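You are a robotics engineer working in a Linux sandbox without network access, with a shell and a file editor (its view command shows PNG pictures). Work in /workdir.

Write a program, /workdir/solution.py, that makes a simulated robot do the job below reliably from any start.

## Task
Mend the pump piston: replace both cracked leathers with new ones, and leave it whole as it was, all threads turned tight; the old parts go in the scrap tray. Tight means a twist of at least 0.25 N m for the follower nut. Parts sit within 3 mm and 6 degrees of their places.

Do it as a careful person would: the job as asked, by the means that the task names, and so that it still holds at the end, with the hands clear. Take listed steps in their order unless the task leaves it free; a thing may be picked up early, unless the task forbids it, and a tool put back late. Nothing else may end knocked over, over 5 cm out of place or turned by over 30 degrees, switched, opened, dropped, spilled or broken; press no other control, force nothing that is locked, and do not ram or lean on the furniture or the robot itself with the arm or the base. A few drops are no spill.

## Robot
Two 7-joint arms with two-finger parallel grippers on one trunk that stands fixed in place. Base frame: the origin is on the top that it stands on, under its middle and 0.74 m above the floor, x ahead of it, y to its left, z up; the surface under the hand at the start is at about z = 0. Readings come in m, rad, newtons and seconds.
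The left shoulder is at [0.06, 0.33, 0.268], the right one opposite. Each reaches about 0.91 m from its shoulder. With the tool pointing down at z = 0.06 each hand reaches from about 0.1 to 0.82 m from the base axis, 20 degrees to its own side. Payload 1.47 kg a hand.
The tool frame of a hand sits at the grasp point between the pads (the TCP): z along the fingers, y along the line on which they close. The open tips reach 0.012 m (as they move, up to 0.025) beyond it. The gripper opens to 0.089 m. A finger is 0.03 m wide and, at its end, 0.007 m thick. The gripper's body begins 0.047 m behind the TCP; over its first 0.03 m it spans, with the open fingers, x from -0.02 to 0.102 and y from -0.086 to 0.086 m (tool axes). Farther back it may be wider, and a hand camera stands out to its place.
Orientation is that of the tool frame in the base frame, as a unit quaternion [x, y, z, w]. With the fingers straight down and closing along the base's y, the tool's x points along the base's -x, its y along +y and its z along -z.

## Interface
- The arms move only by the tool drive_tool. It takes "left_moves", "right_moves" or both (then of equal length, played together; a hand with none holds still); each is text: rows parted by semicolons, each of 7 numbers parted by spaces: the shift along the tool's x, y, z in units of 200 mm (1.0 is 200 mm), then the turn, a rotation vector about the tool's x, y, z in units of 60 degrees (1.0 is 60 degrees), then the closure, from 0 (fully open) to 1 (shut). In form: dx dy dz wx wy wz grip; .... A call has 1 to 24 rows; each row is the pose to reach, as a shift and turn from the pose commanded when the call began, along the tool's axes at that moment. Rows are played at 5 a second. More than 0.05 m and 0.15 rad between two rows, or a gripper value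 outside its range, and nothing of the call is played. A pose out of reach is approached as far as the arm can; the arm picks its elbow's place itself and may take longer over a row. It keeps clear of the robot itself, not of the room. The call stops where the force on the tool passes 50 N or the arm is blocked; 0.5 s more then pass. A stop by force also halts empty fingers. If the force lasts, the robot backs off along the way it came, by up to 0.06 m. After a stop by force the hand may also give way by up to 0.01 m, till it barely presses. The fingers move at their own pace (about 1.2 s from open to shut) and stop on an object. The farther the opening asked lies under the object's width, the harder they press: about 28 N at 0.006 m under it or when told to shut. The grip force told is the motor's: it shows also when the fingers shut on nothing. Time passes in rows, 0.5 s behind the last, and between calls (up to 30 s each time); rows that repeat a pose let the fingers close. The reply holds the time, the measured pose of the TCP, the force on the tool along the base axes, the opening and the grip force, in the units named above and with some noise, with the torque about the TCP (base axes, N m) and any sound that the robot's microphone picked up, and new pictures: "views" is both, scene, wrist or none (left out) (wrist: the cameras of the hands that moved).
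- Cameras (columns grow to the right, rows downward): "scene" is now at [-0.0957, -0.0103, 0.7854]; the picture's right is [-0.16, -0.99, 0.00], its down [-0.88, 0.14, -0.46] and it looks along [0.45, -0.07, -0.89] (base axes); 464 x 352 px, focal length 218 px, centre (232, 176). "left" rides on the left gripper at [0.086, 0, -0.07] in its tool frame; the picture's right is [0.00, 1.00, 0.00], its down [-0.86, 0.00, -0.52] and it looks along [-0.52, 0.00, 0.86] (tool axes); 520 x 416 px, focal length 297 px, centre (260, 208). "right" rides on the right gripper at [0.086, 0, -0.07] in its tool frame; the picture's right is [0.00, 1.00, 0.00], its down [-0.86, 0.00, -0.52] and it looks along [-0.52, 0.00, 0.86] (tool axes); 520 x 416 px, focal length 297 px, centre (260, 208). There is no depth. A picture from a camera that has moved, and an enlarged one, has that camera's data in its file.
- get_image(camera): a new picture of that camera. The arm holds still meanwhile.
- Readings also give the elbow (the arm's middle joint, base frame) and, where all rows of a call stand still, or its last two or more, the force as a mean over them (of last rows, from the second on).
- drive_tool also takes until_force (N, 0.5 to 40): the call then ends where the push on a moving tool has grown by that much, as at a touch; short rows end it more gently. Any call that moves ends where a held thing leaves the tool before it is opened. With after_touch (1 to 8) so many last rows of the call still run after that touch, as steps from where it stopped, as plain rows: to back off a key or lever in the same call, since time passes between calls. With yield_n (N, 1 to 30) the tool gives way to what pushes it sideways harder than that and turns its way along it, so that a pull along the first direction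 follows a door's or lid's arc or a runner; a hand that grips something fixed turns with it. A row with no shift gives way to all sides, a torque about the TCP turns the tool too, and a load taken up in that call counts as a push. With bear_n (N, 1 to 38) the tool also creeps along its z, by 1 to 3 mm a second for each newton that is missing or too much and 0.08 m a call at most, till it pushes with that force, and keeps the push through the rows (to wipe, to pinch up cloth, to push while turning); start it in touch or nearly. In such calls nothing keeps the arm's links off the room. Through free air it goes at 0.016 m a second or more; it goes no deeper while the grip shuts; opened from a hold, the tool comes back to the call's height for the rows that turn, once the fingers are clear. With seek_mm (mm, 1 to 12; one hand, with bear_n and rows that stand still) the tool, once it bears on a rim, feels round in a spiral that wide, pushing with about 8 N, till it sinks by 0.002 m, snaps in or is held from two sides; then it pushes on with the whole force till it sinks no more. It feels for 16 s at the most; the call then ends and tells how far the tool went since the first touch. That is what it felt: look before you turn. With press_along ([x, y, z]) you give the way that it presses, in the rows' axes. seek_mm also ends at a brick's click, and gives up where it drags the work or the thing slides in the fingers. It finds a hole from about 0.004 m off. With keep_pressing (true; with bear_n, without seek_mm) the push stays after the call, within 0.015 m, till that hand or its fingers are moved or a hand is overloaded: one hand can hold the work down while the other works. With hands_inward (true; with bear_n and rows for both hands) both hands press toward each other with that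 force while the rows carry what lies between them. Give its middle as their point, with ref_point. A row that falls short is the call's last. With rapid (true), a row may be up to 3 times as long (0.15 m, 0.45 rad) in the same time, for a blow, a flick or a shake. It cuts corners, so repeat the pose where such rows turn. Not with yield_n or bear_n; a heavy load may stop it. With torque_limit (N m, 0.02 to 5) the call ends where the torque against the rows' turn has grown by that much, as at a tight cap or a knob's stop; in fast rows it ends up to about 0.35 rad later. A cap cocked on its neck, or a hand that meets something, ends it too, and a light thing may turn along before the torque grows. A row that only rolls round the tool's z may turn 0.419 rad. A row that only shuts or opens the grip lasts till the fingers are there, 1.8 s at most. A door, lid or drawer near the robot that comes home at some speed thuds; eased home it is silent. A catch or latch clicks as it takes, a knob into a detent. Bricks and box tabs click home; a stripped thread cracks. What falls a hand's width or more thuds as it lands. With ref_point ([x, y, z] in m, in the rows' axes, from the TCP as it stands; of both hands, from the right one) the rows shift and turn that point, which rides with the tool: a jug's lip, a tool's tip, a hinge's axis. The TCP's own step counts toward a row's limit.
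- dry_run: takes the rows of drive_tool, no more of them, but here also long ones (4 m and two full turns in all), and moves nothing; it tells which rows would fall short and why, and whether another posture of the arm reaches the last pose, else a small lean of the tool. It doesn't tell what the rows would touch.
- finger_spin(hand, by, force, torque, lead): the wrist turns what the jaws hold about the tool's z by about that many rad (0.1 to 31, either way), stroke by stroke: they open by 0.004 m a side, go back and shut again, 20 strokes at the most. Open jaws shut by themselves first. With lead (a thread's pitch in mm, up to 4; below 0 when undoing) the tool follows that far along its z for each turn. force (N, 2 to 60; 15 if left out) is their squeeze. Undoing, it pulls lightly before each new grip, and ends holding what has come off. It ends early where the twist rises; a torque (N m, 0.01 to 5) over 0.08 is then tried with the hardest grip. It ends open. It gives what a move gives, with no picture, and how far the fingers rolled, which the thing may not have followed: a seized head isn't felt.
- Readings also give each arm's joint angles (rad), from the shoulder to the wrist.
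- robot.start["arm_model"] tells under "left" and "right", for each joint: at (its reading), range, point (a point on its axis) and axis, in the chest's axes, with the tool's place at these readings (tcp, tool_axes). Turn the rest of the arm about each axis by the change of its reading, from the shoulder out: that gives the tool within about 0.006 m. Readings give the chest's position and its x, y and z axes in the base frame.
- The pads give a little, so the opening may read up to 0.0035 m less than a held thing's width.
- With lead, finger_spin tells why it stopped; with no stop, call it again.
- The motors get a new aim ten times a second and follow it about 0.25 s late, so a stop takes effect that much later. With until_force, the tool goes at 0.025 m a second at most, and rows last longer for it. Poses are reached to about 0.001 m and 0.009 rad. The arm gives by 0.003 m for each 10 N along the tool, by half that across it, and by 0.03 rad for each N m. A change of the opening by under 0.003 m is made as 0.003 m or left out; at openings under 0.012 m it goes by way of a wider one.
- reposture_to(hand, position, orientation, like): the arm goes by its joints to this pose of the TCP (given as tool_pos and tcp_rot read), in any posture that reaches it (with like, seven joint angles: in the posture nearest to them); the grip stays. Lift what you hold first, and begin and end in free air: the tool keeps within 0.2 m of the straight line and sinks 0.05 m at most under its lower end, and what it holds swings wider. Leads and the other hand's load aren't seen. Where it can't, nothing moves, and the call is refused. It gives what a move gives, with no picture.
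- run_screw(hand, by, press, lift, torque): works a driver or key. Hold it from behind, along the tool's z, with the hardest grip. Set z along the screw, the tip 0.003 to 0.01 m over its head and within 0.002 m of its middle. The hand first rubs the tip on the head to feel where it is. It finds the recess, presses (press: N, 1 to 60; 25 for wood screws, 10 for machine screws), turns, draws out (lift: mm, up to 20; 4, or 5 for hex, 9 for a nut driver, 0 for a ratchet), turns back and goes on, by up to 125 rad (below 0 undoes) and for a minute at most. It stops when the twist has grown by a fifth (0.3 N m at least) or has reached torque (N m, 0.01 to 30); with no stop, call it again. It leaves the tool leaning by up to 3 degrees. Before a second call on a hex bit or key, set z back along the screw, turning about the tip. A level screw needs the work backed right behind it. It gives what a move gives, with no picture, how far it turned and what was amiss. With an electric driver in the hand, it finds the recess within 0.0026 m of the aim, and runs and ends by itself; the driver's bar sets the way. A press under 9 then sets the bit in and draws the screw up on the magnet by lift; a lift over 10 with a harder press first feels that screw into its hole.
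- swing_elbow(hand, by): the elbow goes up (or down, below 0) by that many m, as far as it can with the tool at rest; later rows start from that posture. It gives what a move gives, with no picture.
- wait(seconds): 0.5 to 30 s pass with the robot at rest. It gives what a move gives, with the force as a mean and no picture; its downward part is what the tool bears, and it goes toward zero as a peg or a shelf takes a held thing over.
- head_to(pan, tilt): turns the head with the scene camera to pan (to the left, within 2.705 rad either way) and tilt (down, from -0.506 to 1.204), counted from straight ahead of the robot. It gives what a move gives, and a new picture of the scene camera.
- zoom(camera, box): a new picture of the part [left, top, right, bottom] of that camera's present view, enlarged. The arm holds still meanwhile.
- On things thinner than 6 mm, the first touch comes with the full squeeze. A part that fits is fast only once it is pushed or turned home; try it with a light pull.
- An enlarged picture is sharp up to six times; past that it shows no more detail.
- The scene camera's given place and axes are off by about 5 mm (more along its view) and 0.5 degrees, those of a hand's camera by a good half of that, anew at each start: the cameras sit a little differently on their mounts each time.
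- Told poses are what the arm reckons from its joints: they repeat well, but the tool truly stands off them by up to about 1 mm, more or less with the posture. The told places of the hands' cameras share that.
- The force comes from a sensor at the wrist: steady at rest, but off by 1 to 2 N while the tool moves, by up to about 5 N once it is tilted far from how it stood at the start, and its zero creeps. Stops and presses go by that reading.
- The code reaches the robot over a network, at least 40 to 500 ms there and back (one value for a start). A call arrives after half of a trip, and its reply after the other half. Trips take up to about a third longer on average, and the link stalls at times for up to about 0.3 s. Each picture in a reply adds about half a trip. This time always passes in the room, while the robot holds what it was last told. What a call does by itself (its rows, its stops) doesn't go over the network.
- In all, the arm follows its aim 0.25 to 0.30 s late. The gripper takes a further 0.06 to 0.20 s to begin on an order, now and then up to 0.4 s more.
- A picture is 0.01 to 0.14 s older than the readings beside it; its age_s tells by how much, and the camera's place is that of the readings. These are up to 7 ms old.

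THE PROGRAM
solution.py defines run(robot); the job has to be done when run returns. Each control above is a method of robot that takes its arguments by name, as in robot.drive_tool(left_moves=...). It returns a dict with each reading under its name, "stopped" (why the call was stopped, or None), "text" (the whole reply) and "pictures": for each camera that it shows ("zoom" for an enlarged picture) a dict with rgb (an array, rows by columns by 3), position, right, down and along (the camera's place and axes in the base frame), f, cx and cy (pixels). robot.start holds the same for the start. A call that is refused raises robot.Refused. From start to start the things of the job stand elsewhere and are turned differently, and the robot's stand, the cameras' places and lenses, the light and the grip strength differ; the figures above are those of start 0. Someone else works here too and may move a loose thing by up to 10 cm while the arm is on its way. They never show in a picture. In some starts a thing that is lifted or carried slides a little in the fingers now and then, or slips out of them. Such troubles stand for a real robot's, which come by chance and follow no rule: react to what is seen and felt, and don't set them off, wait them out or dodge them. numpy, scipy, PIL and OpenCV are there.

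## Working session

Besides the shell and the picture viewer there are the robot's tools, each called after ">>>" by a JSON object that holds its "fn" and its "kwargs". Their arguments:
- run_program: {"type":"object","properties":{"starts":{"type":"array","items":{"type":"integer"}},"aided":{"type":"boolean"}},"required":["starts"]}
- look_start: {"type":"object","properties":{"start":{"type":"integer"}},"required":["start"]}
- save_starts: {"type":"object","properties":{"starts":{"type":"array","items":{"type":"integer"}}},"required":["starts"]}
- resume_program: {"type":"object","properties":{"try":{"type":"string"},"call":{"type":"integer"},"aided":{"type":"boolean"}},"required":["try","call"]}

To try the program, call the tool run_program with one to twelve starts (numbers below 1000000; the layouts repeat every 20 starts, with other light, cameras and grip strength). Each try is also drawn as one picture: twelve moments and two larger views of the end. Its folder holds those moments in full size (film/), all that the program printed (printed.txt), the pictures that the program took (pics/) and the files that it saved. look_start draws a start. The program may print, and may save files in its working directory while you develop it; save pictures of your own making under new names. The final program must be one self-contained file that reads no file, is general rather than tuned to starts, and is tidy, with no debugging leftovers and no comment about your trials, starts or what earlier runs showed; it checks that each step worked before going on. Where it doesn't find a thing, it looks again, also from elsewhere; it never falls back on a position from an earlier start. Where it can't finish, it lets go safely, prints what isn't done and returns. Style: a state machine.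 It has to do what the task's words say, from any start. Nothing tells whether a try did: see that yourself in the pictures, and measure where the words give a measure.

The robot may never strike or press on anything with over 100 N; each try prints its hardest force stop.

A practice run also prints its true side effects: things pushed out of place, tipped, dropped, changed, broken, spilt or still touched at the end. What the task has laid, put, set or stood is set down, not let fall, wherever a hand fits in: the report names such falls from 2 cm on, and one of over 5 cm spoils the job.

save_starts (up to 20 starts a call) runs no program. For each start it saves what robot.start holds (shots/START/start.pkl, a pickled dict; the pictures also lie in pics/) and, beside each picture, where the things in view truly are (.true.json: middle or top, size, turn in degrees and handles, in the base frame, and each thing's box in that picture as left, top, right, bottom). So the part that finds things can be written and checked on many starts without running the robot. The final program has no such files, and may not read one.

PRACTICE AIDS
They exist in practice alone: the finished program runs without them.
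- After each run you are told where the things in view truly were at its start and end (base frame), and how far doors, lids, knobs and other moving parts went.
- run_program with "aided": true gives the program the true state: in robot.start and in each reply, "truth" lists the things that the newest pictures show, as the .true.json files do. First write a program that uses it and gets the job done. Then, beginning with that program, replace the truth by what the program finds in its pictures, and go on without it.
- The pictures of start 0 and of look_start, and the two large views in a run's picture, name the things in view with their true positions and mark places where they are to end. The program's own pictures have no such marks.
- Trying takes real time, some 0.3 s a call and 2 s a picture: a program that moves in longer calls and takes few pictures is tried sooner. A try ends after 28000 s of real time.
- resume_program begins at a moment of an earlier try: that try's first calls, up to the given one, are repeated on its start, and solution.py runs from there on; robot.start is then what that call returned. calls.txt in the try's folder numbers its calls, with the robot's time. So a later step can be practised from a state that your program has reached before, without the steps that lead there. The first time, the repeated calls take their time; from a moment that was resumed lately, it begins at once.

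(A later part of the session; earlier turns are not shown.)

View /workdir/pics/all0.png

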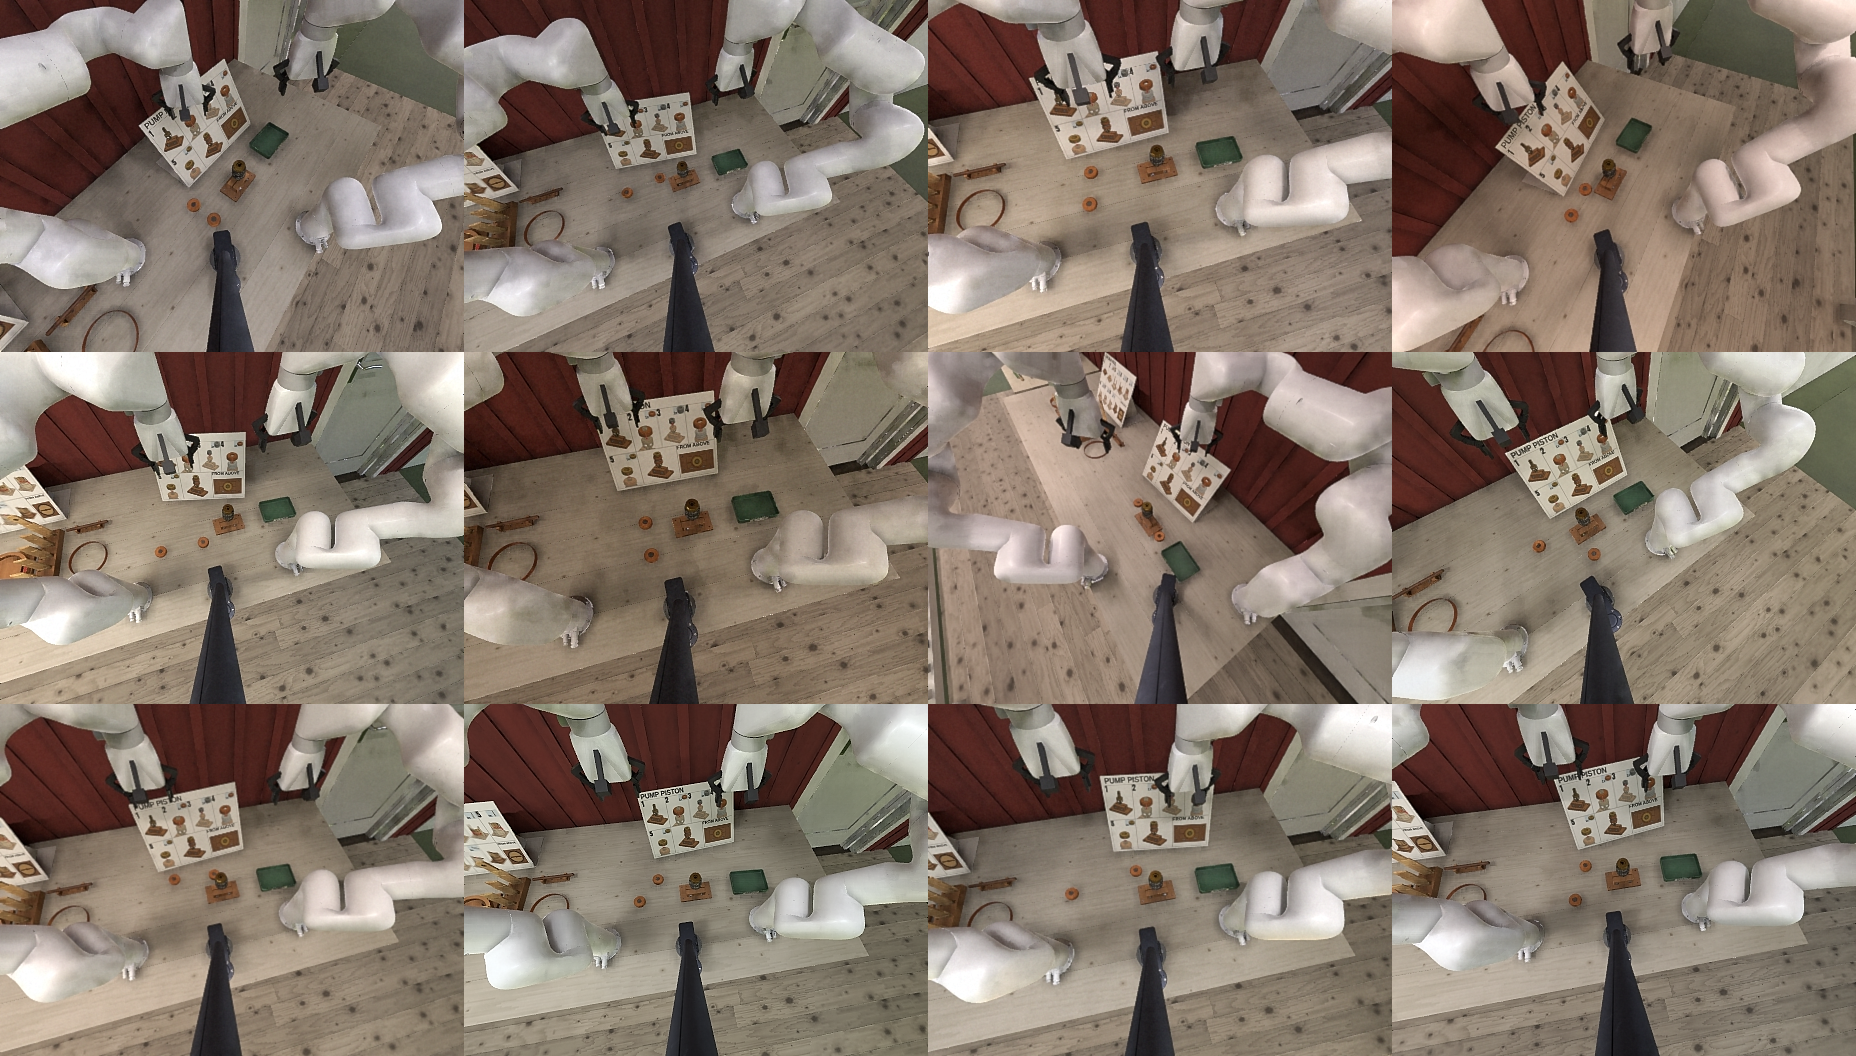

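View /workdir/pics/all1.png

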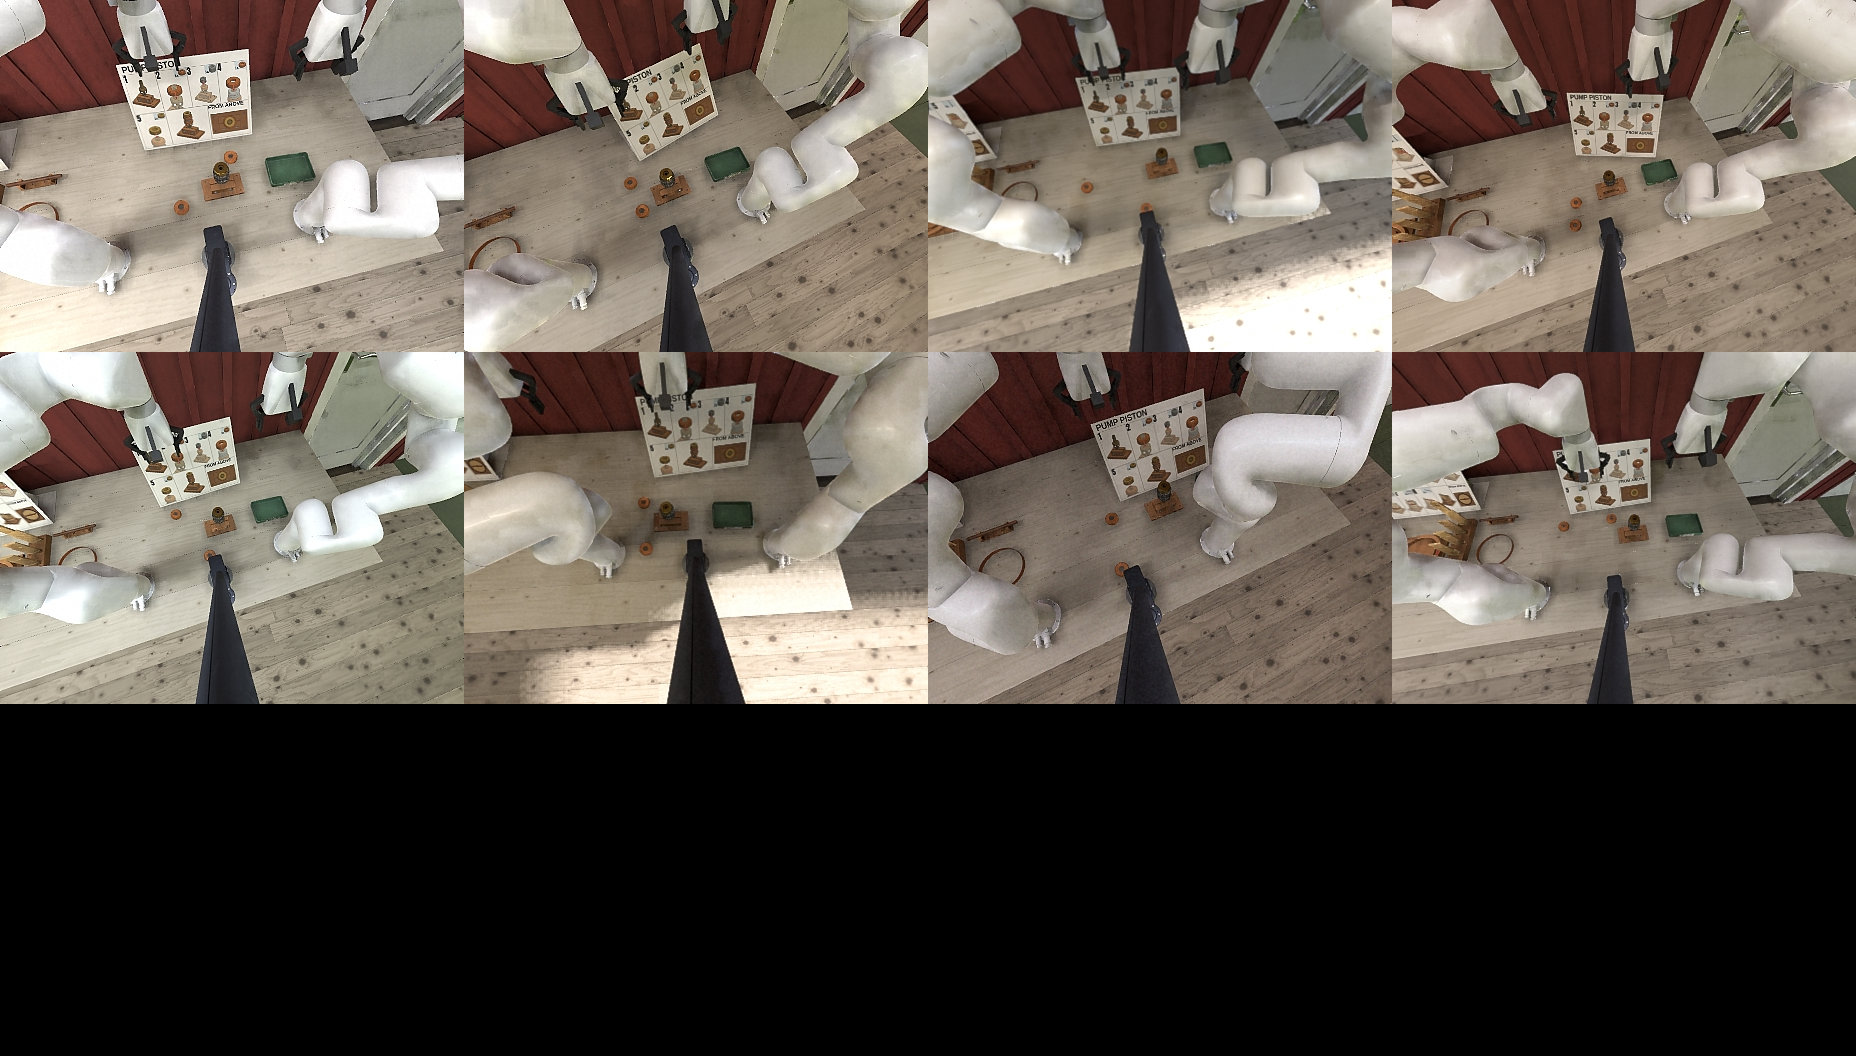

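```bash
cd /workdir; cat > lib.py <<'E'
import numpy as np, cv2
from scipy.spatial.transform import Rotation as Rot
from PIL import Image

def down(yaw=0.0, lean=0.0):
    """tool pointing down, turned by yaw about base z; lean about tool y"""
    return Rot.from_euler('z', yaw) * Rot.from_quat([0, 1, 0, 0]) * Rot.from_euler('y', lean)

class Arm:
    def __init__(s, robot, side):
        s.robot, s.side = robot, side
        s.take(robot.start)
        s.grip = 0.0 if s.gap > 0.085 else 1.0
    def take(s, r):
        s.r = r
        s.p = np.array(r[s.side + '_tool_pos']); s.R = Rot.from_quat(r[s.side + '_tcp_rot'])
        s.gap = r[s.side + '_finger_gap']; s.f = np.array(r[s.side + '_contact_force'])
        s.t = np.array(r[s.side + '_ft_torque']); s.q = np.array(r[s.side + '_joint angles'])
        return r
    def row(s, p, R, g):
        d = s.R.inv().apply(np.array(p) - s.p) / 0.2
        w = (s.R.inv() * R).as_rotvec() / np.radians(60)
        return ' '.join('%.5f' % v for v in [*d, *w, g])
    def drive(s, rows, **kw):
        return s.take(s.robot.drive_tool(**{s.side + '_moves': '; '.join(rows)}, **kw))
    def go(s, p, R=None, g=None, step=0.04, hold=0, **kw):
        R = s.R if R is None else R
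        if g is not None: s.grip = g
        p = np.array(p, float)
        while True:
            w = (s.R.inv() * R).as_rotvec()
            n = max(1, int(np.ceil(max(np.linalg.norm(p - s.p) / step, np.linalg.norm(w) / 0.14))))
            m = min(n, 24 - hold)
            rows = [s.row(s.p + (p - s.p) * k / n, s.R * Rot.from_rotvec(w * k / n), s.grip) for k in range(1, m + 1)]
            rows += [rows[-1]] * hold
            r = s.drive(rows, **kw)
            if m == n or r['stopped']: return r
    def say(s, tag=''):
        print(tag, 't=%.1f' % s.r['clock'], s.p, np.round(s.R.as_euler('zyx', degrees=True), 1), 'gap', s.gap, 'F', s.f, 'T', s.t, 'gf', s.r[s.side + '_grip_force'], 'q', s.q, s.r['stopped'])
E
cat > e1.py <<'E'
def run(robot):
    print(robot.start.keys())
    print(robot.start.get('truth'))
    L = Arm(robot, 'left'); R = Arm(robot, 'right')
    L.go([0.3, 0.35, 0.40]); L.say()
    r = robot.zoom(camera='scene', box=[140, 50, 260, 180])
    print(r['text']); print({k: v for k, v in r['pictures']['zoom'].items() if k != 'rgb'}, r['pictures']['zoom']['rgb'].shape)
    r = robot.zoom(camera='scene', box=[200, 130, 280, 190])
    # leaflet
    R.go([0.30, -0.11, 0.33], down(np.radians(0), -0.6)); R.say()
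    print(R.r['text'])
    robot.get_image(camera='right')
    R.go([0.30, -0.11, 0.26], down(0, 0)); R.say()
    robot.get_image(camera='right')
    R.go([0.28, -0.11, 0.20], down(0, 0)); R.say()
    robot.get_image(camera='right')
    robot.zoom(camera='right', box=[180, 60, 340, 220])
    R.go([0.20, -0.11, 0.20], down(0, 0)); R.say()
    robot.get_image(camera='right')
    robot.zoom(camera='right', box=[180, 160, 340, 320])
E
cat lib.py e1.py > solution.py
```

```text
(no output)
```

>>> {"fn": "run_program", "kwargs": {"starts": [2], "aided": true}}

```text
start 2: the program ran to its end; ended at 13 s after 13 calls; force stops 0; side effects: none; picture: runs/003_start2/film.png
truly, at the start (base frame, m): new leather middle [0.21, 0.155, 0.008], turned -79.0 degrees; new leather middle [0.334, 0.134, 0.008], turned 43.0 degrees; follower nut middle [0.28, -0.11, 0.143], turned -90.0 degrees; cracked leather middle [0.28, -0.11, 0.096], turned -90.0 degrees; cracked leather middle [0.28, -0.11, 0.127], turned -90.0 degrees; scrap tray top [0.29, -0.36, 0.004], turned -93.0 degrees; leaflet middle [0.523, 0.014, 0.133], turned -87.0 degrees; scrap tray middle [0.29, -0.36, 0.014], turned -93.0 degrees
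truly, at the end (base frame, m): spacer ring middle [0.28, -0.11, 0.117], turned -90.0 degrees; new leather middle [0.21, 0.155, 0.008], turned -79.0 degrees; new leather middle [0.334, 0.134, 0.008], turned 43.0 degrees; follower nut middle [0.28, -0.11, 0.143], turned -90.0 degrees; cracked leather middle [0.28, -0.11, 0.096], turned -90.0 degrees; cracked leather middle [0.28, -0.11, 0.127], turned -90.0 degrees; scrap tray top [0.29, -0.36, 0.004], turned -93.0 degrees; scrap tray middle [0.29, -0.36, 0.014], turned -93.0 degrees; leaflet middle [0.523, 0.014, 0.133], turned -87.0 degrees; narrow hoop middle [0.285, 0.525, 0.007], turned -90.0 degrees; pail handle middle [0.44, 0.525, 0.027], turned -90.0 degrees
104]}, {'name': 'cracked leather', 'centre': [0.28, -0.11, 0.127], 'size': [0.051, 0.051, 0.016], 'yaw': -90.0, 'tilt': 0, 'foot_top_z': [0.119, 0.135]}, {'name': 'scrap tray', 'top': [0.29, -0.36, 0.004], 'size': [0.154, 0.104], 'yaw': -93.0}, {'name': 'leaflet', 'centre': [0.523, 0.014, 0.133], 'size': [0.42, 0.193, 0.265], 'yaw': -87.0, 'tilt': 0, 'foot_top_z': [0.0, 0.265]}, {'name': 'scrap tray', 'centre': [0.29, -0.36, 0.014], 'size': [0.16, 0.11, 0.028], 'yaw': -93.0, 'tilt': 0, 'foot_top_z': [0.0, 0.028]}]
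 t=2.4 [0.3    0.3503 0.4001] [1.799e+02 1.000e-01 1.798e+02] gap 0.0889 F [0.  0.2 0. ] T [-0.03 -0.01  0.01] gf 0.0 q [ 0.599 -0.84  -0.349  2.155 -0.262  1.785 -2.838] None
2.71 times; it has an f, cx and cy of its own
{'position': array([-0.0991, -0.0162,  0.7834]), 'right': array([-0.2572, -0.9664,  0.    ]), 'down': array([-0.8715,  0.2319, -0.4321]), 'along': array([ 0.4176, -0.1111, -0.9018]), 'f': 616.7, 'cx': 318.6, 'cy': 341.2, 'age_s': 0.045} (352, 464, 3)
 t=5.3 [ 0.2992 -0.1095  0.3297] [-179.9   34.3  180. ] gap 0.0889 F [ 0.  -0.3  0.1] T [0.06 0.   0.04] gf 0.1 q [ 1.04  -0.836  0.024  2.583 -0.553  1.138 -1.908] None
clock: 5.3
left_tool_pos: [0.3001, 0.35, 0.4002]
left_tcp_rot: [-0.001, 1.0, 0.001, 0.0]
left_contact_force: [0.0, 0.0, 0.0]
left_ft_torque: [0.0, -0.01, 0.01]
left_finger_gap: 0.0889
left_grip_force: 0.1
left_joint angles: [0.599, -0.838, -0.347, 2.155, -0.264, 1.785, -2.836]
left_elbow: [-0.0821, 0.4491, 0.501]
right_tool_pos: [0.2992, -0.1095, 0.3297]
right_tcp_rot: [0.001, 0.956, 0.0, 0.295]
right_contact_force: [0.0, -0.3, 0.1]
right_ft_torque: [0.06, 0.0, 0.04]
right_finger_gap: 0.0889
right_grip_force: 0.1
right_joint angles: [1.04, -0.836, 0.024, 2.583, -0.553, 1.138, -1.908]
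right_elbow: [-0.033, -0.4858, 0.5042]
right joints allow a turn about the tool's z of: [6.283, -1.396]
chest position: [-0.0001, -0.0001, 0.268]
chest axes: [[1.0, 0.0, 0.0], [0.0, 1.0, 0.0], [0.0, 0.0, 1.0]]
head pan, tilt: [-0.26, 1.124]
 t=7.9 [ 0.3006 -0.1101  0.26  ] [179.9   0.2 179.9] gap 0.0889 F [ 0.5 -0.3 -0.1] T [0.06 0.07 0.  ] gf 0.0 q [ 1.14  -0.55  -0.33   2.426 -0.183  1.244 -2.229] None
 t=9.7 [ 0.2805 -0.1102  0.2004] [179.9  -0.2 180. ] gap 0.0889 F [ 0.1 -0.2  0. ] T [0.05 0.03 0.  ] gf 0.0 q [ 1.134 -0.55  -0.323  2.602 -0.188  1.075 -2.196] None
 t=12.2 [ 0.1997 -0.1099  0.1992] [ 180.     0.2 -179.9] gap 0.0889 F [-0.1 -0.2 -0.1] T [0.04 0.02 0.01] gf 0.1 q [ 1.183 -0.752 -0.159  2.745 -0.122  1.141 -2.025] None
```

```bash
cd /workdir; ls -R runs/003_start2; cat runs/003_start2/calls.txt; head -c 1500 runs/003_start2/printed.txt
```

```text
runs/003_start2:
calls.txt
film
film.png
pics
printed.txt
solution.py

runs/003_start2/film:
00_0s.png
01_0s.png
02_5s.png
03_5s.png
04_5s.png
05_5s.png
06_11s.png
07_11s.png
08_11s.png
09_11s.png
10_13s.png
11_13s.png

runs/003_start2/pics:
000_left.json
000_left.png
000_right.json
000_right.png
000_scene.json
000_scene.png
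002_zoom.json
002_zoom.png
003_zoom.json
003_zoom.png
006_right.json
006_right.png
008_right.json
008_right.png
010_right.json
010_right.png
011_zoom.json
011_zoom.png
014_right.json
014_right.png
015_zoom.json
015_zoom.png
1 2.4 s drive_tool
2 2.7 s zoom
3 3.2 s zoom
4 5.3 s drive_tool
5 5.7 s get_image
6 7.9 s drive_tool
7 8.2 s get_image
8 9.7 s drive_tool
9 10.0 s get_image
10 10.5 s zoom
11 12.2 s drive_tool
12 12.6 s get_image
13 13.1 s zoom
dict_keys(['stopped', 'text', 'clock', 'left_tool_pos', 'left_tcp_rot', 'left_contact_force', 'left_ft_torque', 'left_finger_gap', 'left_grip_force', 'left_joint angles', 'left_elbow', 'right_tool_pos', 'right_tcp_rot', 'right_contact_force', 'right_ft_torque', 'right_finger_gap', 'right_grip_force', 'right_joint angles', 'right_elbow', 'chest position', 'chest axes', 'head pan, tilt', 'truth', 'pictures', 'arm_model'])
[{'name': 'new leather', 'centre': [0.21, 0.155, 0.008], 'size': [0.051, 0.051, 0.016], 'yaw': -79.0, 'tilt': 0, 'foot_top_z': [0.0, 0.016]}, {'name': 'new leather', 'centre': [0.334, 0.134, 0.008], 'size': [0.051, 0.051, 0.016], 'yaw': 43.0, 'tilt': 0, 'foot_top_z': [0.0, 0.016]}, {'name': 'follower nut', 'centre': [0.28, -0.11, 0.143], 'size': [0.042, 0.042, 0.016], 'yaw': -90.0, 'tilt': 0, 'foot_top_z': [0.135, 0.151]}, {'name': 'cracked leather', 'centre': [0.28, -0.11, 0.096], 'size': [0.051, 0.051, 0.016], 'yaw': -90.0, 'tilt': 0, 'foot_top_z': [0.088, 0.104]}, {'name': 'cracked leather', 'centre': [0.28, -0.11, 0.127], 'size': [0.051, 0.051, 0.016], 'yaw': -90.0, 'tilt': 0, 'foot_top_z': [0.119, 0.135]}, {'name': 'scrap tray', 'top': [0.29, -0.36, 0.004], 'size': [0.154, 0.104], 'yaw': -93.0}, {'name': 'leaflet', 'centre': [0.523, 0.014, 0.133], 'size': [0.42, 0.193, 0.265], 'yaw': -87.0, 'tilt': 0, 'foot_top_z':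 [0.0, 0.265]}, {'name': 'scrap tray', 'centre': [0.29, -0.36, 0.014], 'size': [0.16, 0.11, 0.028], 'yaw': -93.0, 'tilt': 0, 'foot_top_z': [0.0
```

View /workdir/runs/003_start2/film.png

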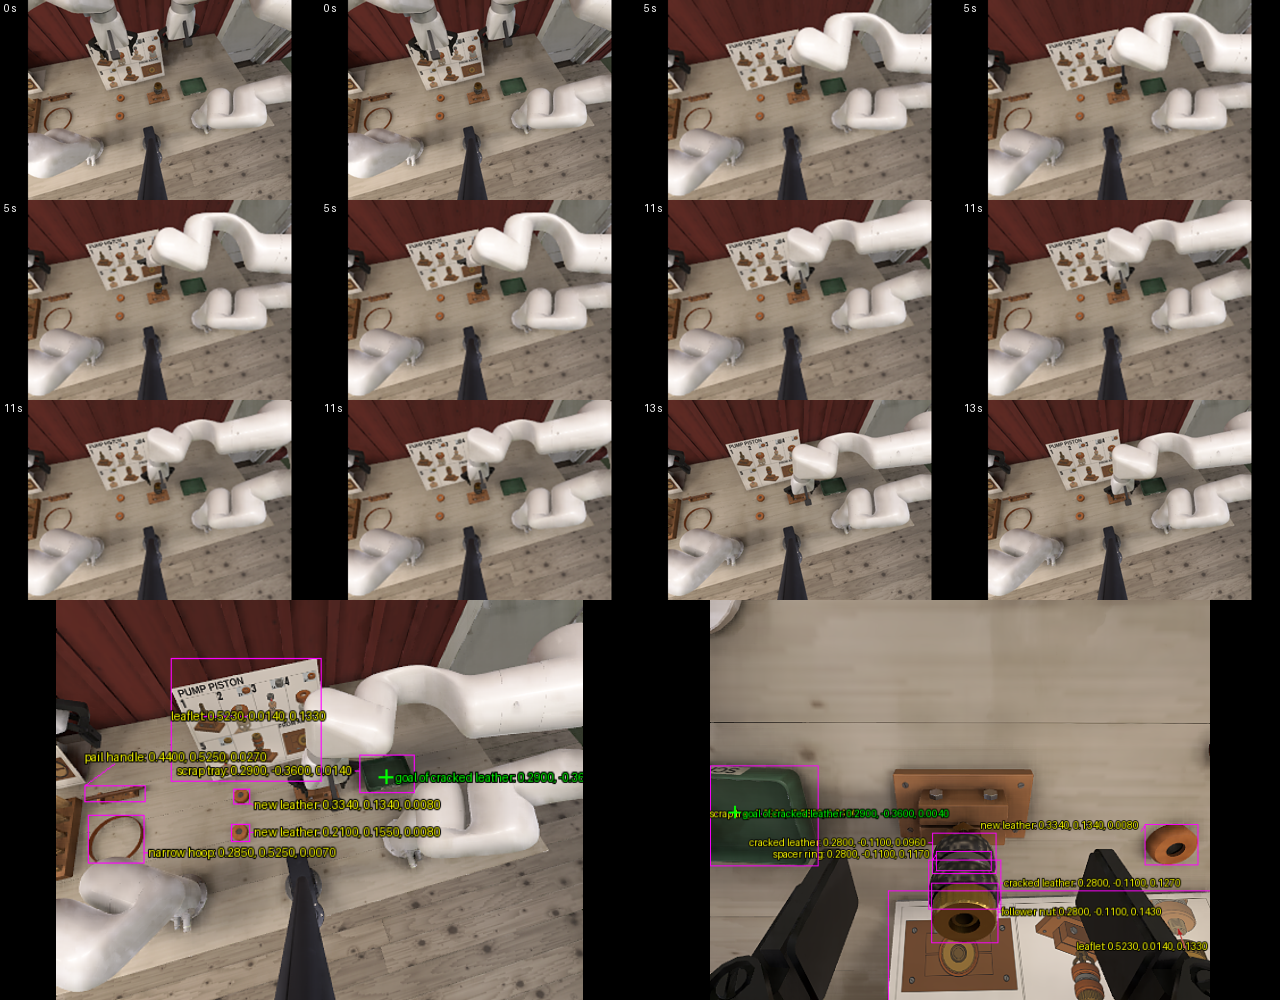

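```bash
cd /workdir; cat > mont.py <<'E'
import sys
from PIL import Image, ImageDraw
def mont(files,out,cols=3,scale=1.0,rot=False):
    ims=[Image.open(f).convert('RGB') for f in files]
    if rot: ims=[i.rotate(180) for i in ims]
    w=max(i.width for i in ims);h=max(i.height for i in ims)
    W=Image.new('RGB',(w*min(cols,len(ims)),h*((len(ims)+cols-1)//cols)))
    for k,(i,f) in enumerate(zip(ims,files)):
        W.paste(i,(w*(k%cols),h*(k//cols)))
        ImageDraw.Draw(W).text((w*(k%cols)+3,h*(k//cols)+3),f.split('/')[-1],fill=(0,255,255))
    if scale!=1: W=W.resize((int(W.width*scale),int(W.height*scale)),Image.LANCZOS)
    W.save(out)
if __name__=='__main__':
    a=sys.argv[1:]
    mont(a[3:],a[0],int(a[1]),float(a[2]))
E
cd runs/003_start2/pics; python3 ../../../mont.py /workdir/pics/m.png 4 1 002_zoom.png 003_zoom.png 006_right.png 008_right.png 010_right.png 011_zoom.png 014_right.png 015_zoom.png
```

```text
(no output)
```

View /workdir/pics/m.png

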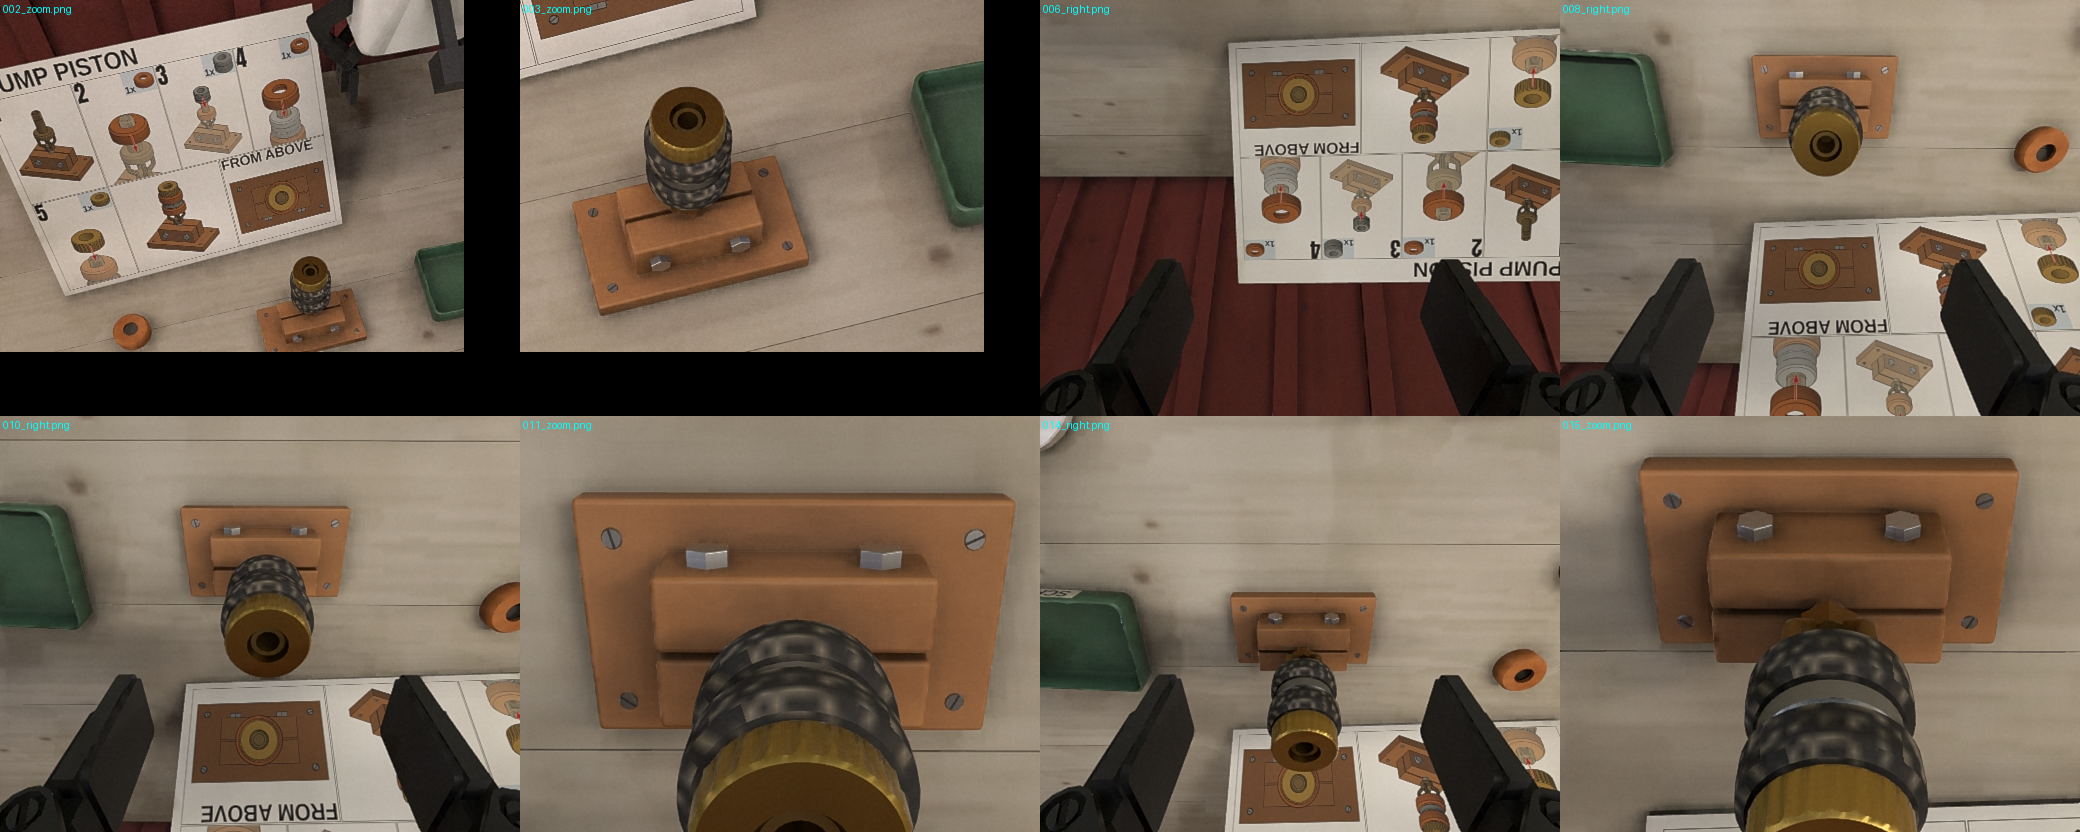

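```bash
cd /workdir; cat > e1.py <<'E'
def proj(c, P):
    d = np.array(P) - c['position']
    z = d @ c['along']
    return np.array([c['cx'] + c['f'] * (d @ c['right']) / z, c['cy'] + c['f'] * (d @ c['down']) / z]), z
def zoom_at(robot, cam, c, P, half):
    uv, z = proj(c, P)
    h = c['f'] * half / z
    H, W = c['rgb'].shape[:2]
    box = [max(0, uv[0] - h * 1.25), max(0, uv[1] - h), min(W, uv[0] + h * 1.25), min(H, uv[1] + h)]
    r = robot.zoom(camera=cam, box=[int(round(b)) for b in box])
    print(r['text'], box)
    return r['pictures']['zoom']
def run(robot):
    L = Arm(robot, 'left'); R = Arm(robot, 'right')
    R.go([0.3, -0.35, 0.40]); R.say()
    L.go([0.36, 0.02, 0.30], down(0, -0.5), g=0); L.say()
    c = robot.get_image(camera='left')['pictures']['left']
    for b in ([60, 130, 260, 290], [160, 130, 360, 290], [260, 130, 460, 290], [260, 20, 460, 180], [160, 20, 360, 180], [60, 20, 260, 180]):
        robot.zoom(camera='left', box=b)
    L.go([0.21, 0.155, 0.10], down(0, 0)); L.say()
    c = robot.get_image(camera='left')['pictures']['left']
    zoom_at(robot, 'left', c, [0.21, 0.155, 0.008], 0.035)
    zoom_at(robot, 'left', c, [0.334, 0.134, 0.008], 0.035)
    L.go([0.25, 0.1, 0.2], down(0, 0)); L.say()
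    L.go([0.28, 0.02, 0.10], down(-np.pi/2, -0.9)); L.say()
    c = robot.get_image(camera='left')['pictures']['left']
    zoom_at(robot, 'left', c, [0.28, -0.11, 0.11], 0.05)
E
cat lib.py e1.py > solution.py
```

```text
(no output)
```

>>> {"fn": "run_program", "kwargs": {"starts": [2], "aided": true}}

```text
start 2: the program ran to its end; ended at 18 s after 17 calls; force stops 0; side effects: none; picture: runs/004_start2/film.png
truly, at the start (base frame, m): new leather middle [0.21, 0.155, 0.008], turned -79.0 degrees; new leather middle [0.334, 0.134, 0.008], turned 43.0 degrees; follower nut middle [0.28, -0.11, 0.143], turned -90.0 degrees; cracked leather middle [0.28, -0.11, 0.096], turned -90.0 degrees; cracked leather middle [0.28, -0.11, 0.127], turned -90.0 degrees; scrap tray top [0.29, -0.36, 0.004], turned -93.0 degrees; leaflet middle [0.523, 0.014, 0.133], turned -87.0 degrees; scrap tray middle [0.29, -0.36, 0.014], turned -93.0 degrees
truly, at the end (base frame, m): spacer ring middle [0.28, -0.11, 0.117], turned -90.0 degrees; new leather middle [0.21, 0.155, 0.008], turned -79.0 degrees; follower nut middle [0.28, -0.11, 0.143], turned -90.0 degrees; cracked leather middle [0.28, -0.11, 0.096], turned -90.0 degrees; cracked leather middle [0.28, -0.11, 0.127], turned -90.0 degrees; scrap tray top [0.29, -0.36, 0.004], turned -93.0 degrees; leaflet middle [0.523, 0.014, 0.133], turned -87.0 degrees; scrap tray middle [0.29, -0.36, 0.014], turned -93.0 degrees
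 t=1.7 [ 0.2996 -0.3501  0.3999] [-179.9    0.  -179.8] gap 0.0889 F [ 0.   0.  -0.3] T [0.   0.02 0.  ] gf 0.0 q [ 0.962 -0.962 -0.482  2.136 -0.408  1.881 -2.602] None
 t=3.4 [0.3604 0.02   0.3008] [ 180.    28.4 -179.9] gap 0.0889 F [0.2 0.5 0.6] T [-0.08  0.05 -0.05] gf 0.1 q [ 0.593 -0.407  0.337  2.34  -0.332  0.908 -2.049] None
 t=9.6 [0.2106 0.1548 0.0982] [179.9   0.5 179.9] gap 0.0889 F [ 0.   0.  -0.3] T [0.01 0.   0.  ] gf 0.0 q [ 0.826 -0.693  0.051  3.032  0.04   0.796 -2.304] None
3.64 times; it has an f, cx and cy of its own [np.float64(187.59665697252723), np.float64(133.58793590946732), np.float64(331.13063137739556), np.float64(248.41511543336202)]
4.91 times; it has an f, cx and cy of its own [np.float64(180.87094710270708), np.float64(280.8812969391627), np.float64(286.6217249992929), np.float64(365.48191925643135)]
 t=12.8 [0.2503 0.1001 0.2002] [179.9  -0.2 179.9] gap 0.0889 F [0.1 0.  0. ] T [-0.01  0.01  0.  ] gf 0.0 q [ 0.803 -0.576  0.068  2.642  0.047  1.075 -2.304] None
 t=17.2 [0.2796 0.0202 0.0994] [-89.9  -0.4 128.4] gap 0.0889 F [ 0.8 -0.2 -0.5] T [-0.04  0.08 -0.09] gf 0.0 q [ 2.155 -0.934 -1.937  2.656 -2.143 -0.061 -2.564] None
3.25 times; it has an f, cx and cy of its own [np.float64(180.88456460391535), np.float64(226.22072467957082), np.float64(341.21018583281307), np.float64(354.481221662689)]
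```

```bash
cd /workdir/runs/004_start2/pics; ls *.png; python3 ../../../mont.py /workdir/pics/m.png 4 1 $(ls *.png | tail -n +4)
```

```text
000_left.png
000_right.png
000_scene.png
003_left.png
004_zoom.png
005_zoom.png
006_zoom.png
008_zoom.png
009_zoom.png
010_zoom.png
012_left.png
013_zoom.png
015_zoom.png
019_left.png
020_zoom.png
```

View /workdir/pics/m.png

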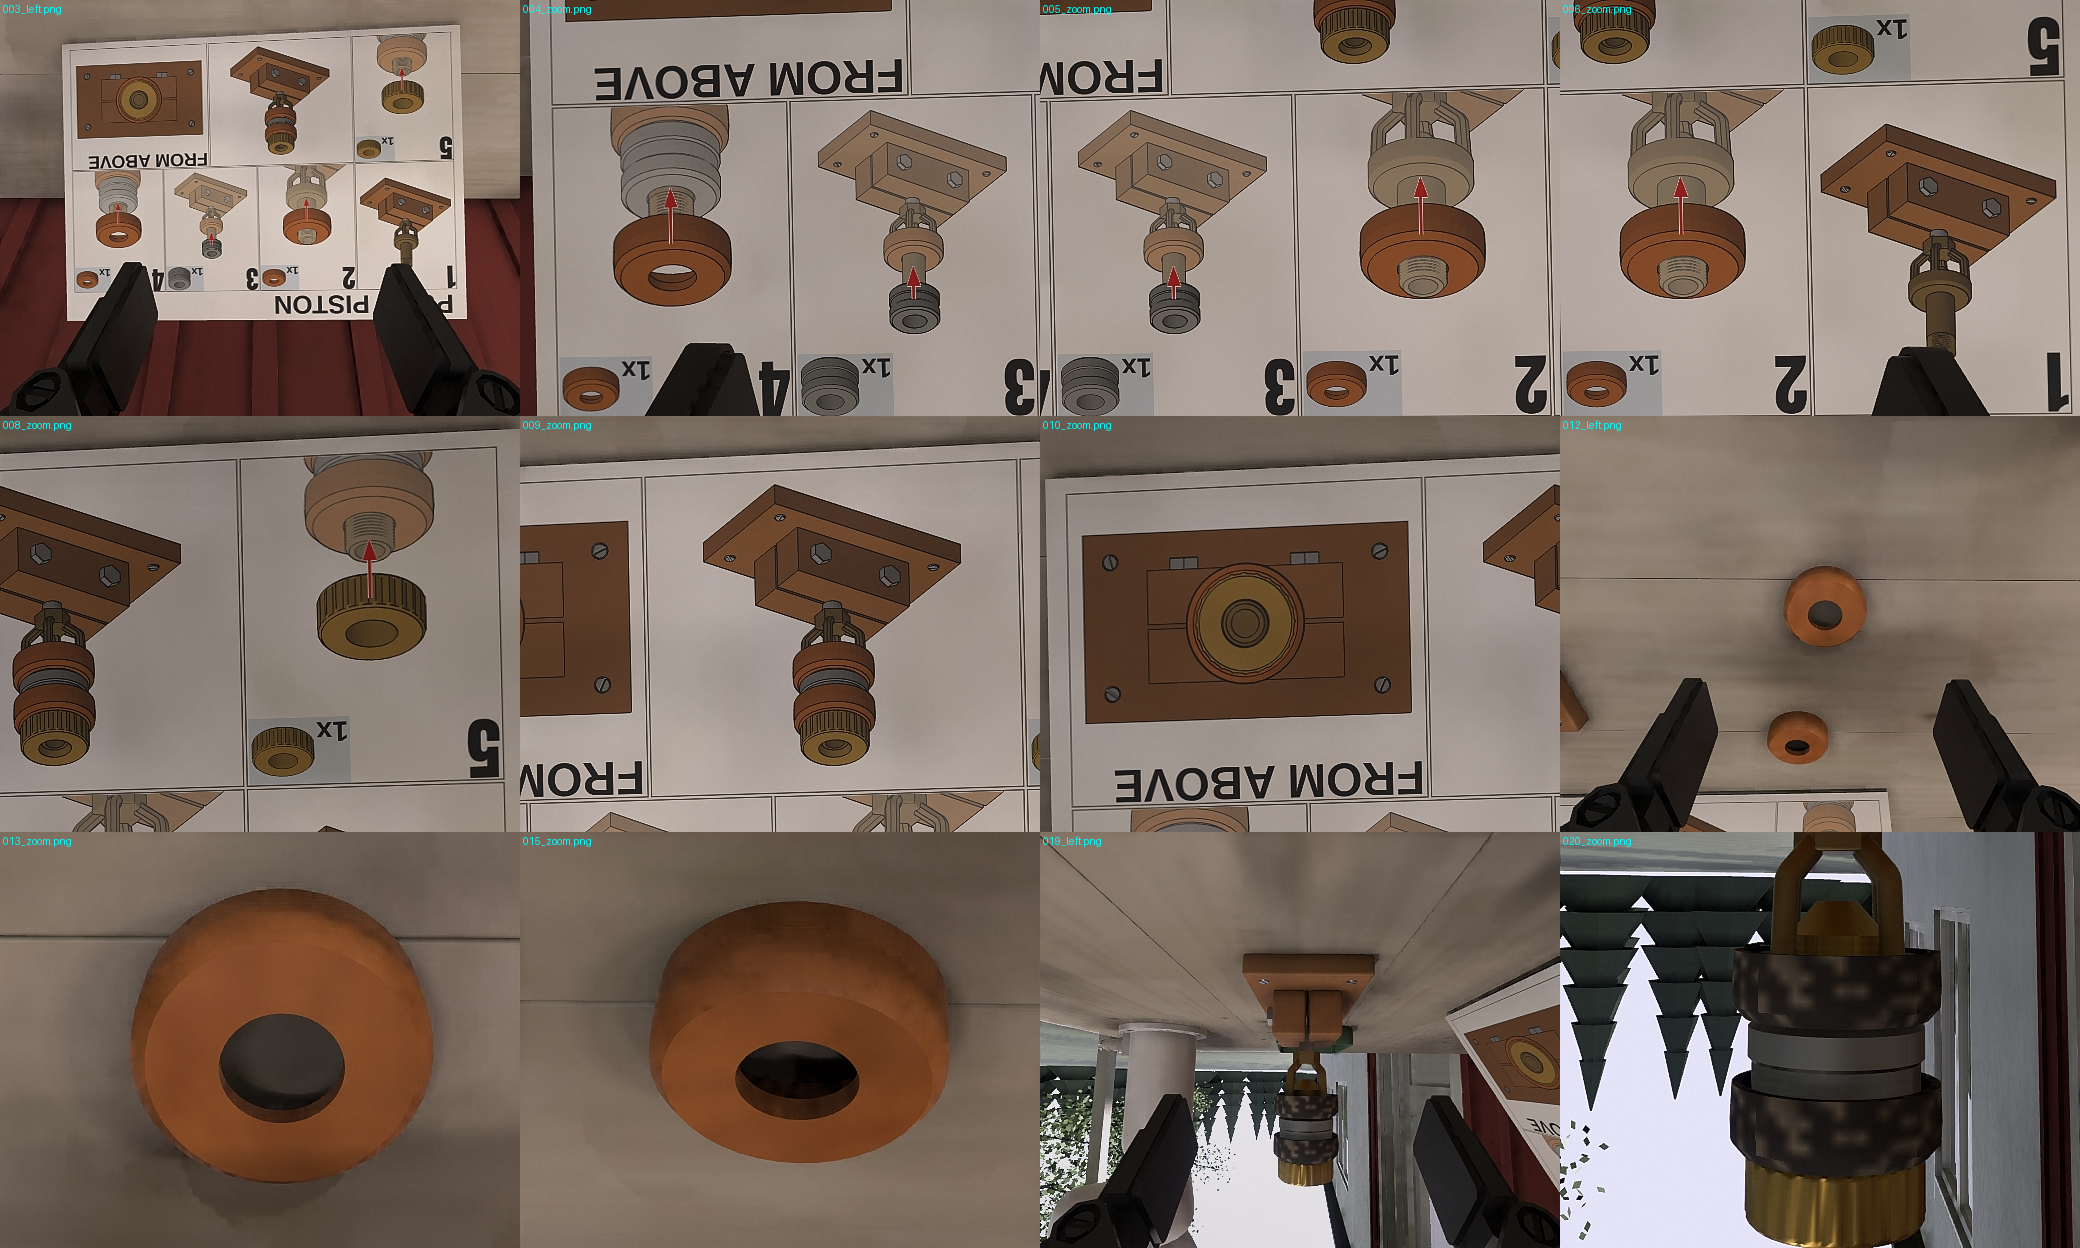

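```bash
cd /workdir; cat >> lib.py <<'E'

def proj(c, P):
    d = np.array(P) - c['position']
    z = d @ c['along']
    return np.array([c['cx'] + c['f'] * (d @ c['right']) / z, c['cy'] + c['f'] * (d @ c['down']) / z]), z
def zoom_at(robot, cam, c, P, half):
    uv, z = proj(c, P)
    h = c['f'] * half / z
    H, W = c['rgb'].shape[:2]
    box = [max(0, uv[0] - h * 1.25), max(0, uv[1] - h), min(W, uv[0] + h * 1.25), min(H, uv[1] + h)]
    r = robot.zoom(camera=cam, box=[int(round(b)) for b in box])
    return r['pictures']['zoom']
def extra(r):
    keys = ('clock', 'left_', 'right_', 'chest', 'head')
    return ' | '.join(l for l in r['text'].split('\n') if not l.startswith(keys))
E
cat > e1.py <<'E'
def run(robot):
    L = Arm(robot, 'left'); R = Arm(robot, 'right')
    L.go([0.3, 0.35, 0.40]); L.say()
    R.go([0.38, -0.22, 0.30], down(0)); R.go([0.38, -0.22, 0.04], down(0)); R.say()
    for g in (0, 0.1, 0.2, 0.3, 0.4, 0.5, 0.6, 0.7, 0.8, 1.0):
        R.go([0.38, -0.22, 0.035], down(0), g=g, hold=4)
        R.go([0.38, -0.22, 0.0], down(0), step=0.002, until_force=3); R.say('g %.1f' % g); print('   ', extra(R.r))
        R.go([0.38, -0.22, 0.035], down(0))
E
cat lib.py e1.py > solution.py
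```

```text
(no output)
```

>>> {"fn": "run_program", "kwargs": {"starts": [2], "aided": true}}

```text
start 2: the program ran to its end; ended at 63 s after 33 calls; force stops 0; side effects: none; picture: runs/005_start2/film.png
truly, at the start (base frame, m): new leather middle [0.21, 0.155, 0.008], turned -79.0 degrees; new leather middle [0.334, 0.134, 0.008], turned 43.0 degrees; follower nut middle [0.28, -0.11, 0.143], turned -90.0 degrees; cracked leather middle [0.28, -0.11, 0.096], turned -90.0 degrees; cracked leather middle [0.28, -0.11, 0.127], turned -90.0 degrees; scrap tray top [0.29, -0.36, 0.004], turned -93.0 degrees; leaflet middle [0.523, 0.014, 0.133], turned -87.0 degrees; scrap tray middle [0.29, -0.36, 0.014], turned -93.0 degrees
truly, at the end (base frame, m): new leather middle [0.21, 0.155, 0.008], turned -79.0 degrees; new leather middle [0.334, 0.134, 0.008], turned 43.0 degrees; follower nut middle [0.28, -0.11, 0.143], turned -90.0 degrees; cracked leather middle [0.28, -0.11, 0.096], turned -90.0 degrees; cracked leather middle [0.28, -0.11, 0.127], turned -90.0 degrees; scrap tray top [0.29, -0.36, 0.004], turned -93.0 degrees; scrap tray middle [0.29, -0.36, 0.014], turned -93.0 degrees; leaflet middle [0.523, 0.014, 0.133], turned -87.0 degrees; narrow hoop middle [0.285, 0.525, 0.007], turned -90.0 degrees; pail handle middle [0.44, 0.525, 0.027], turned -90.0 degrees
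 turn about the tool's z of: [6.283, -0.175] | stopped in row 8 (right hand): the force on the tool changed by as much as was asked; the commanded pose now lies on the row's line, as far along as the tool got
g 0.6 t=46.2 [ 0.3797 -0.2196  0.0247] [-180.     0.   179.5] gap 0.0361 F [-0.2 -0.7  1.4] T [0.11 0.02 0.  ] gf 0.1 q [ 1.333  0.054 -0.977  2.723  0.101  0.393 -2.878] stopped in row 7 (right hand): the force on the tool changed by as much as was asked; the commanded pose now lies on the row's line, as far along as the tool got
    right joints allow a turn about the tool's z of: [6.283, -0.175] | stopped in row 7 (right hand): the force on the tool changed by as much as was asked; the commanded pose now lies on the row's line, as far along as the tool got
g 0.7 t=51.4 [ 0.3794 -0.2195  0.0254] [ 1.800e+02  1.000e-01 -1.799e+02] gap 0.027 F [-0.5 -0.3  0.9] T [ 0.02 -0.02 -0.01] gf 0.0 q [ 1.332  0.047 -0.979  2.726  0.106  0.389 -2.887] stopped in row 7 (right hand): the force on the tool changed by as much as was asked; the commanded pose now lies on the row's line, as far along as the tool got
    right joints allow a turn about the tool's z of: [6.283, -0.175] | stopped in row 7 (right hand): the force on the tool changed by as much as was asked; the commanded pose now lies on the row's line, as far along as the tool got
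g 0.8 t=56.7 [ 0.3795 -0.2193  0.0255] [-1.800e+02  1.000e-01  1.797e+02] gap 0.0179 F [-0.4 -0.2  0.6] T [0.02 0.   0.01] gf 0.0 q [ 1.332  0.049 -0.977  2.723  0.091  0.393 -2.869] stopped in row 7 (right hand): the force on the tool changed by as much as was asked; the commanded pose now lies on the row's line, as far along as the tool got
    right joints allow a turn about the tool's z of: [6.283, -0.175] | stopped in row 7 (right hand): the force on the tool changed by as much as was asked; the commanded pose now lies on the row's line, as far along as the tool got
g 1.0 t=62.0 [ 0.3801 -0.2196  0.0247] [-179.9   -0.   179.8] gap 0.0 F [-0.3 -0.2  1.6] T [ 0.03 -0.02 -0.01] gf 22.7 q [ 1.323  0.058 -0.965  2.721  0.117  0.391 -2.89 ] stopped in row 8 (right hand): the force on the tool changed by as much as was asked; the commanded pose now lies on the row's line, as far along as the tool got
    right joints allow a turn about the tool's z of: [6.283, -0.175] | stopped in row 8 (right hand): the force on the tool changed by as much as was asked; the commanded pose now lies on the row's line, as far along as the tool got
```

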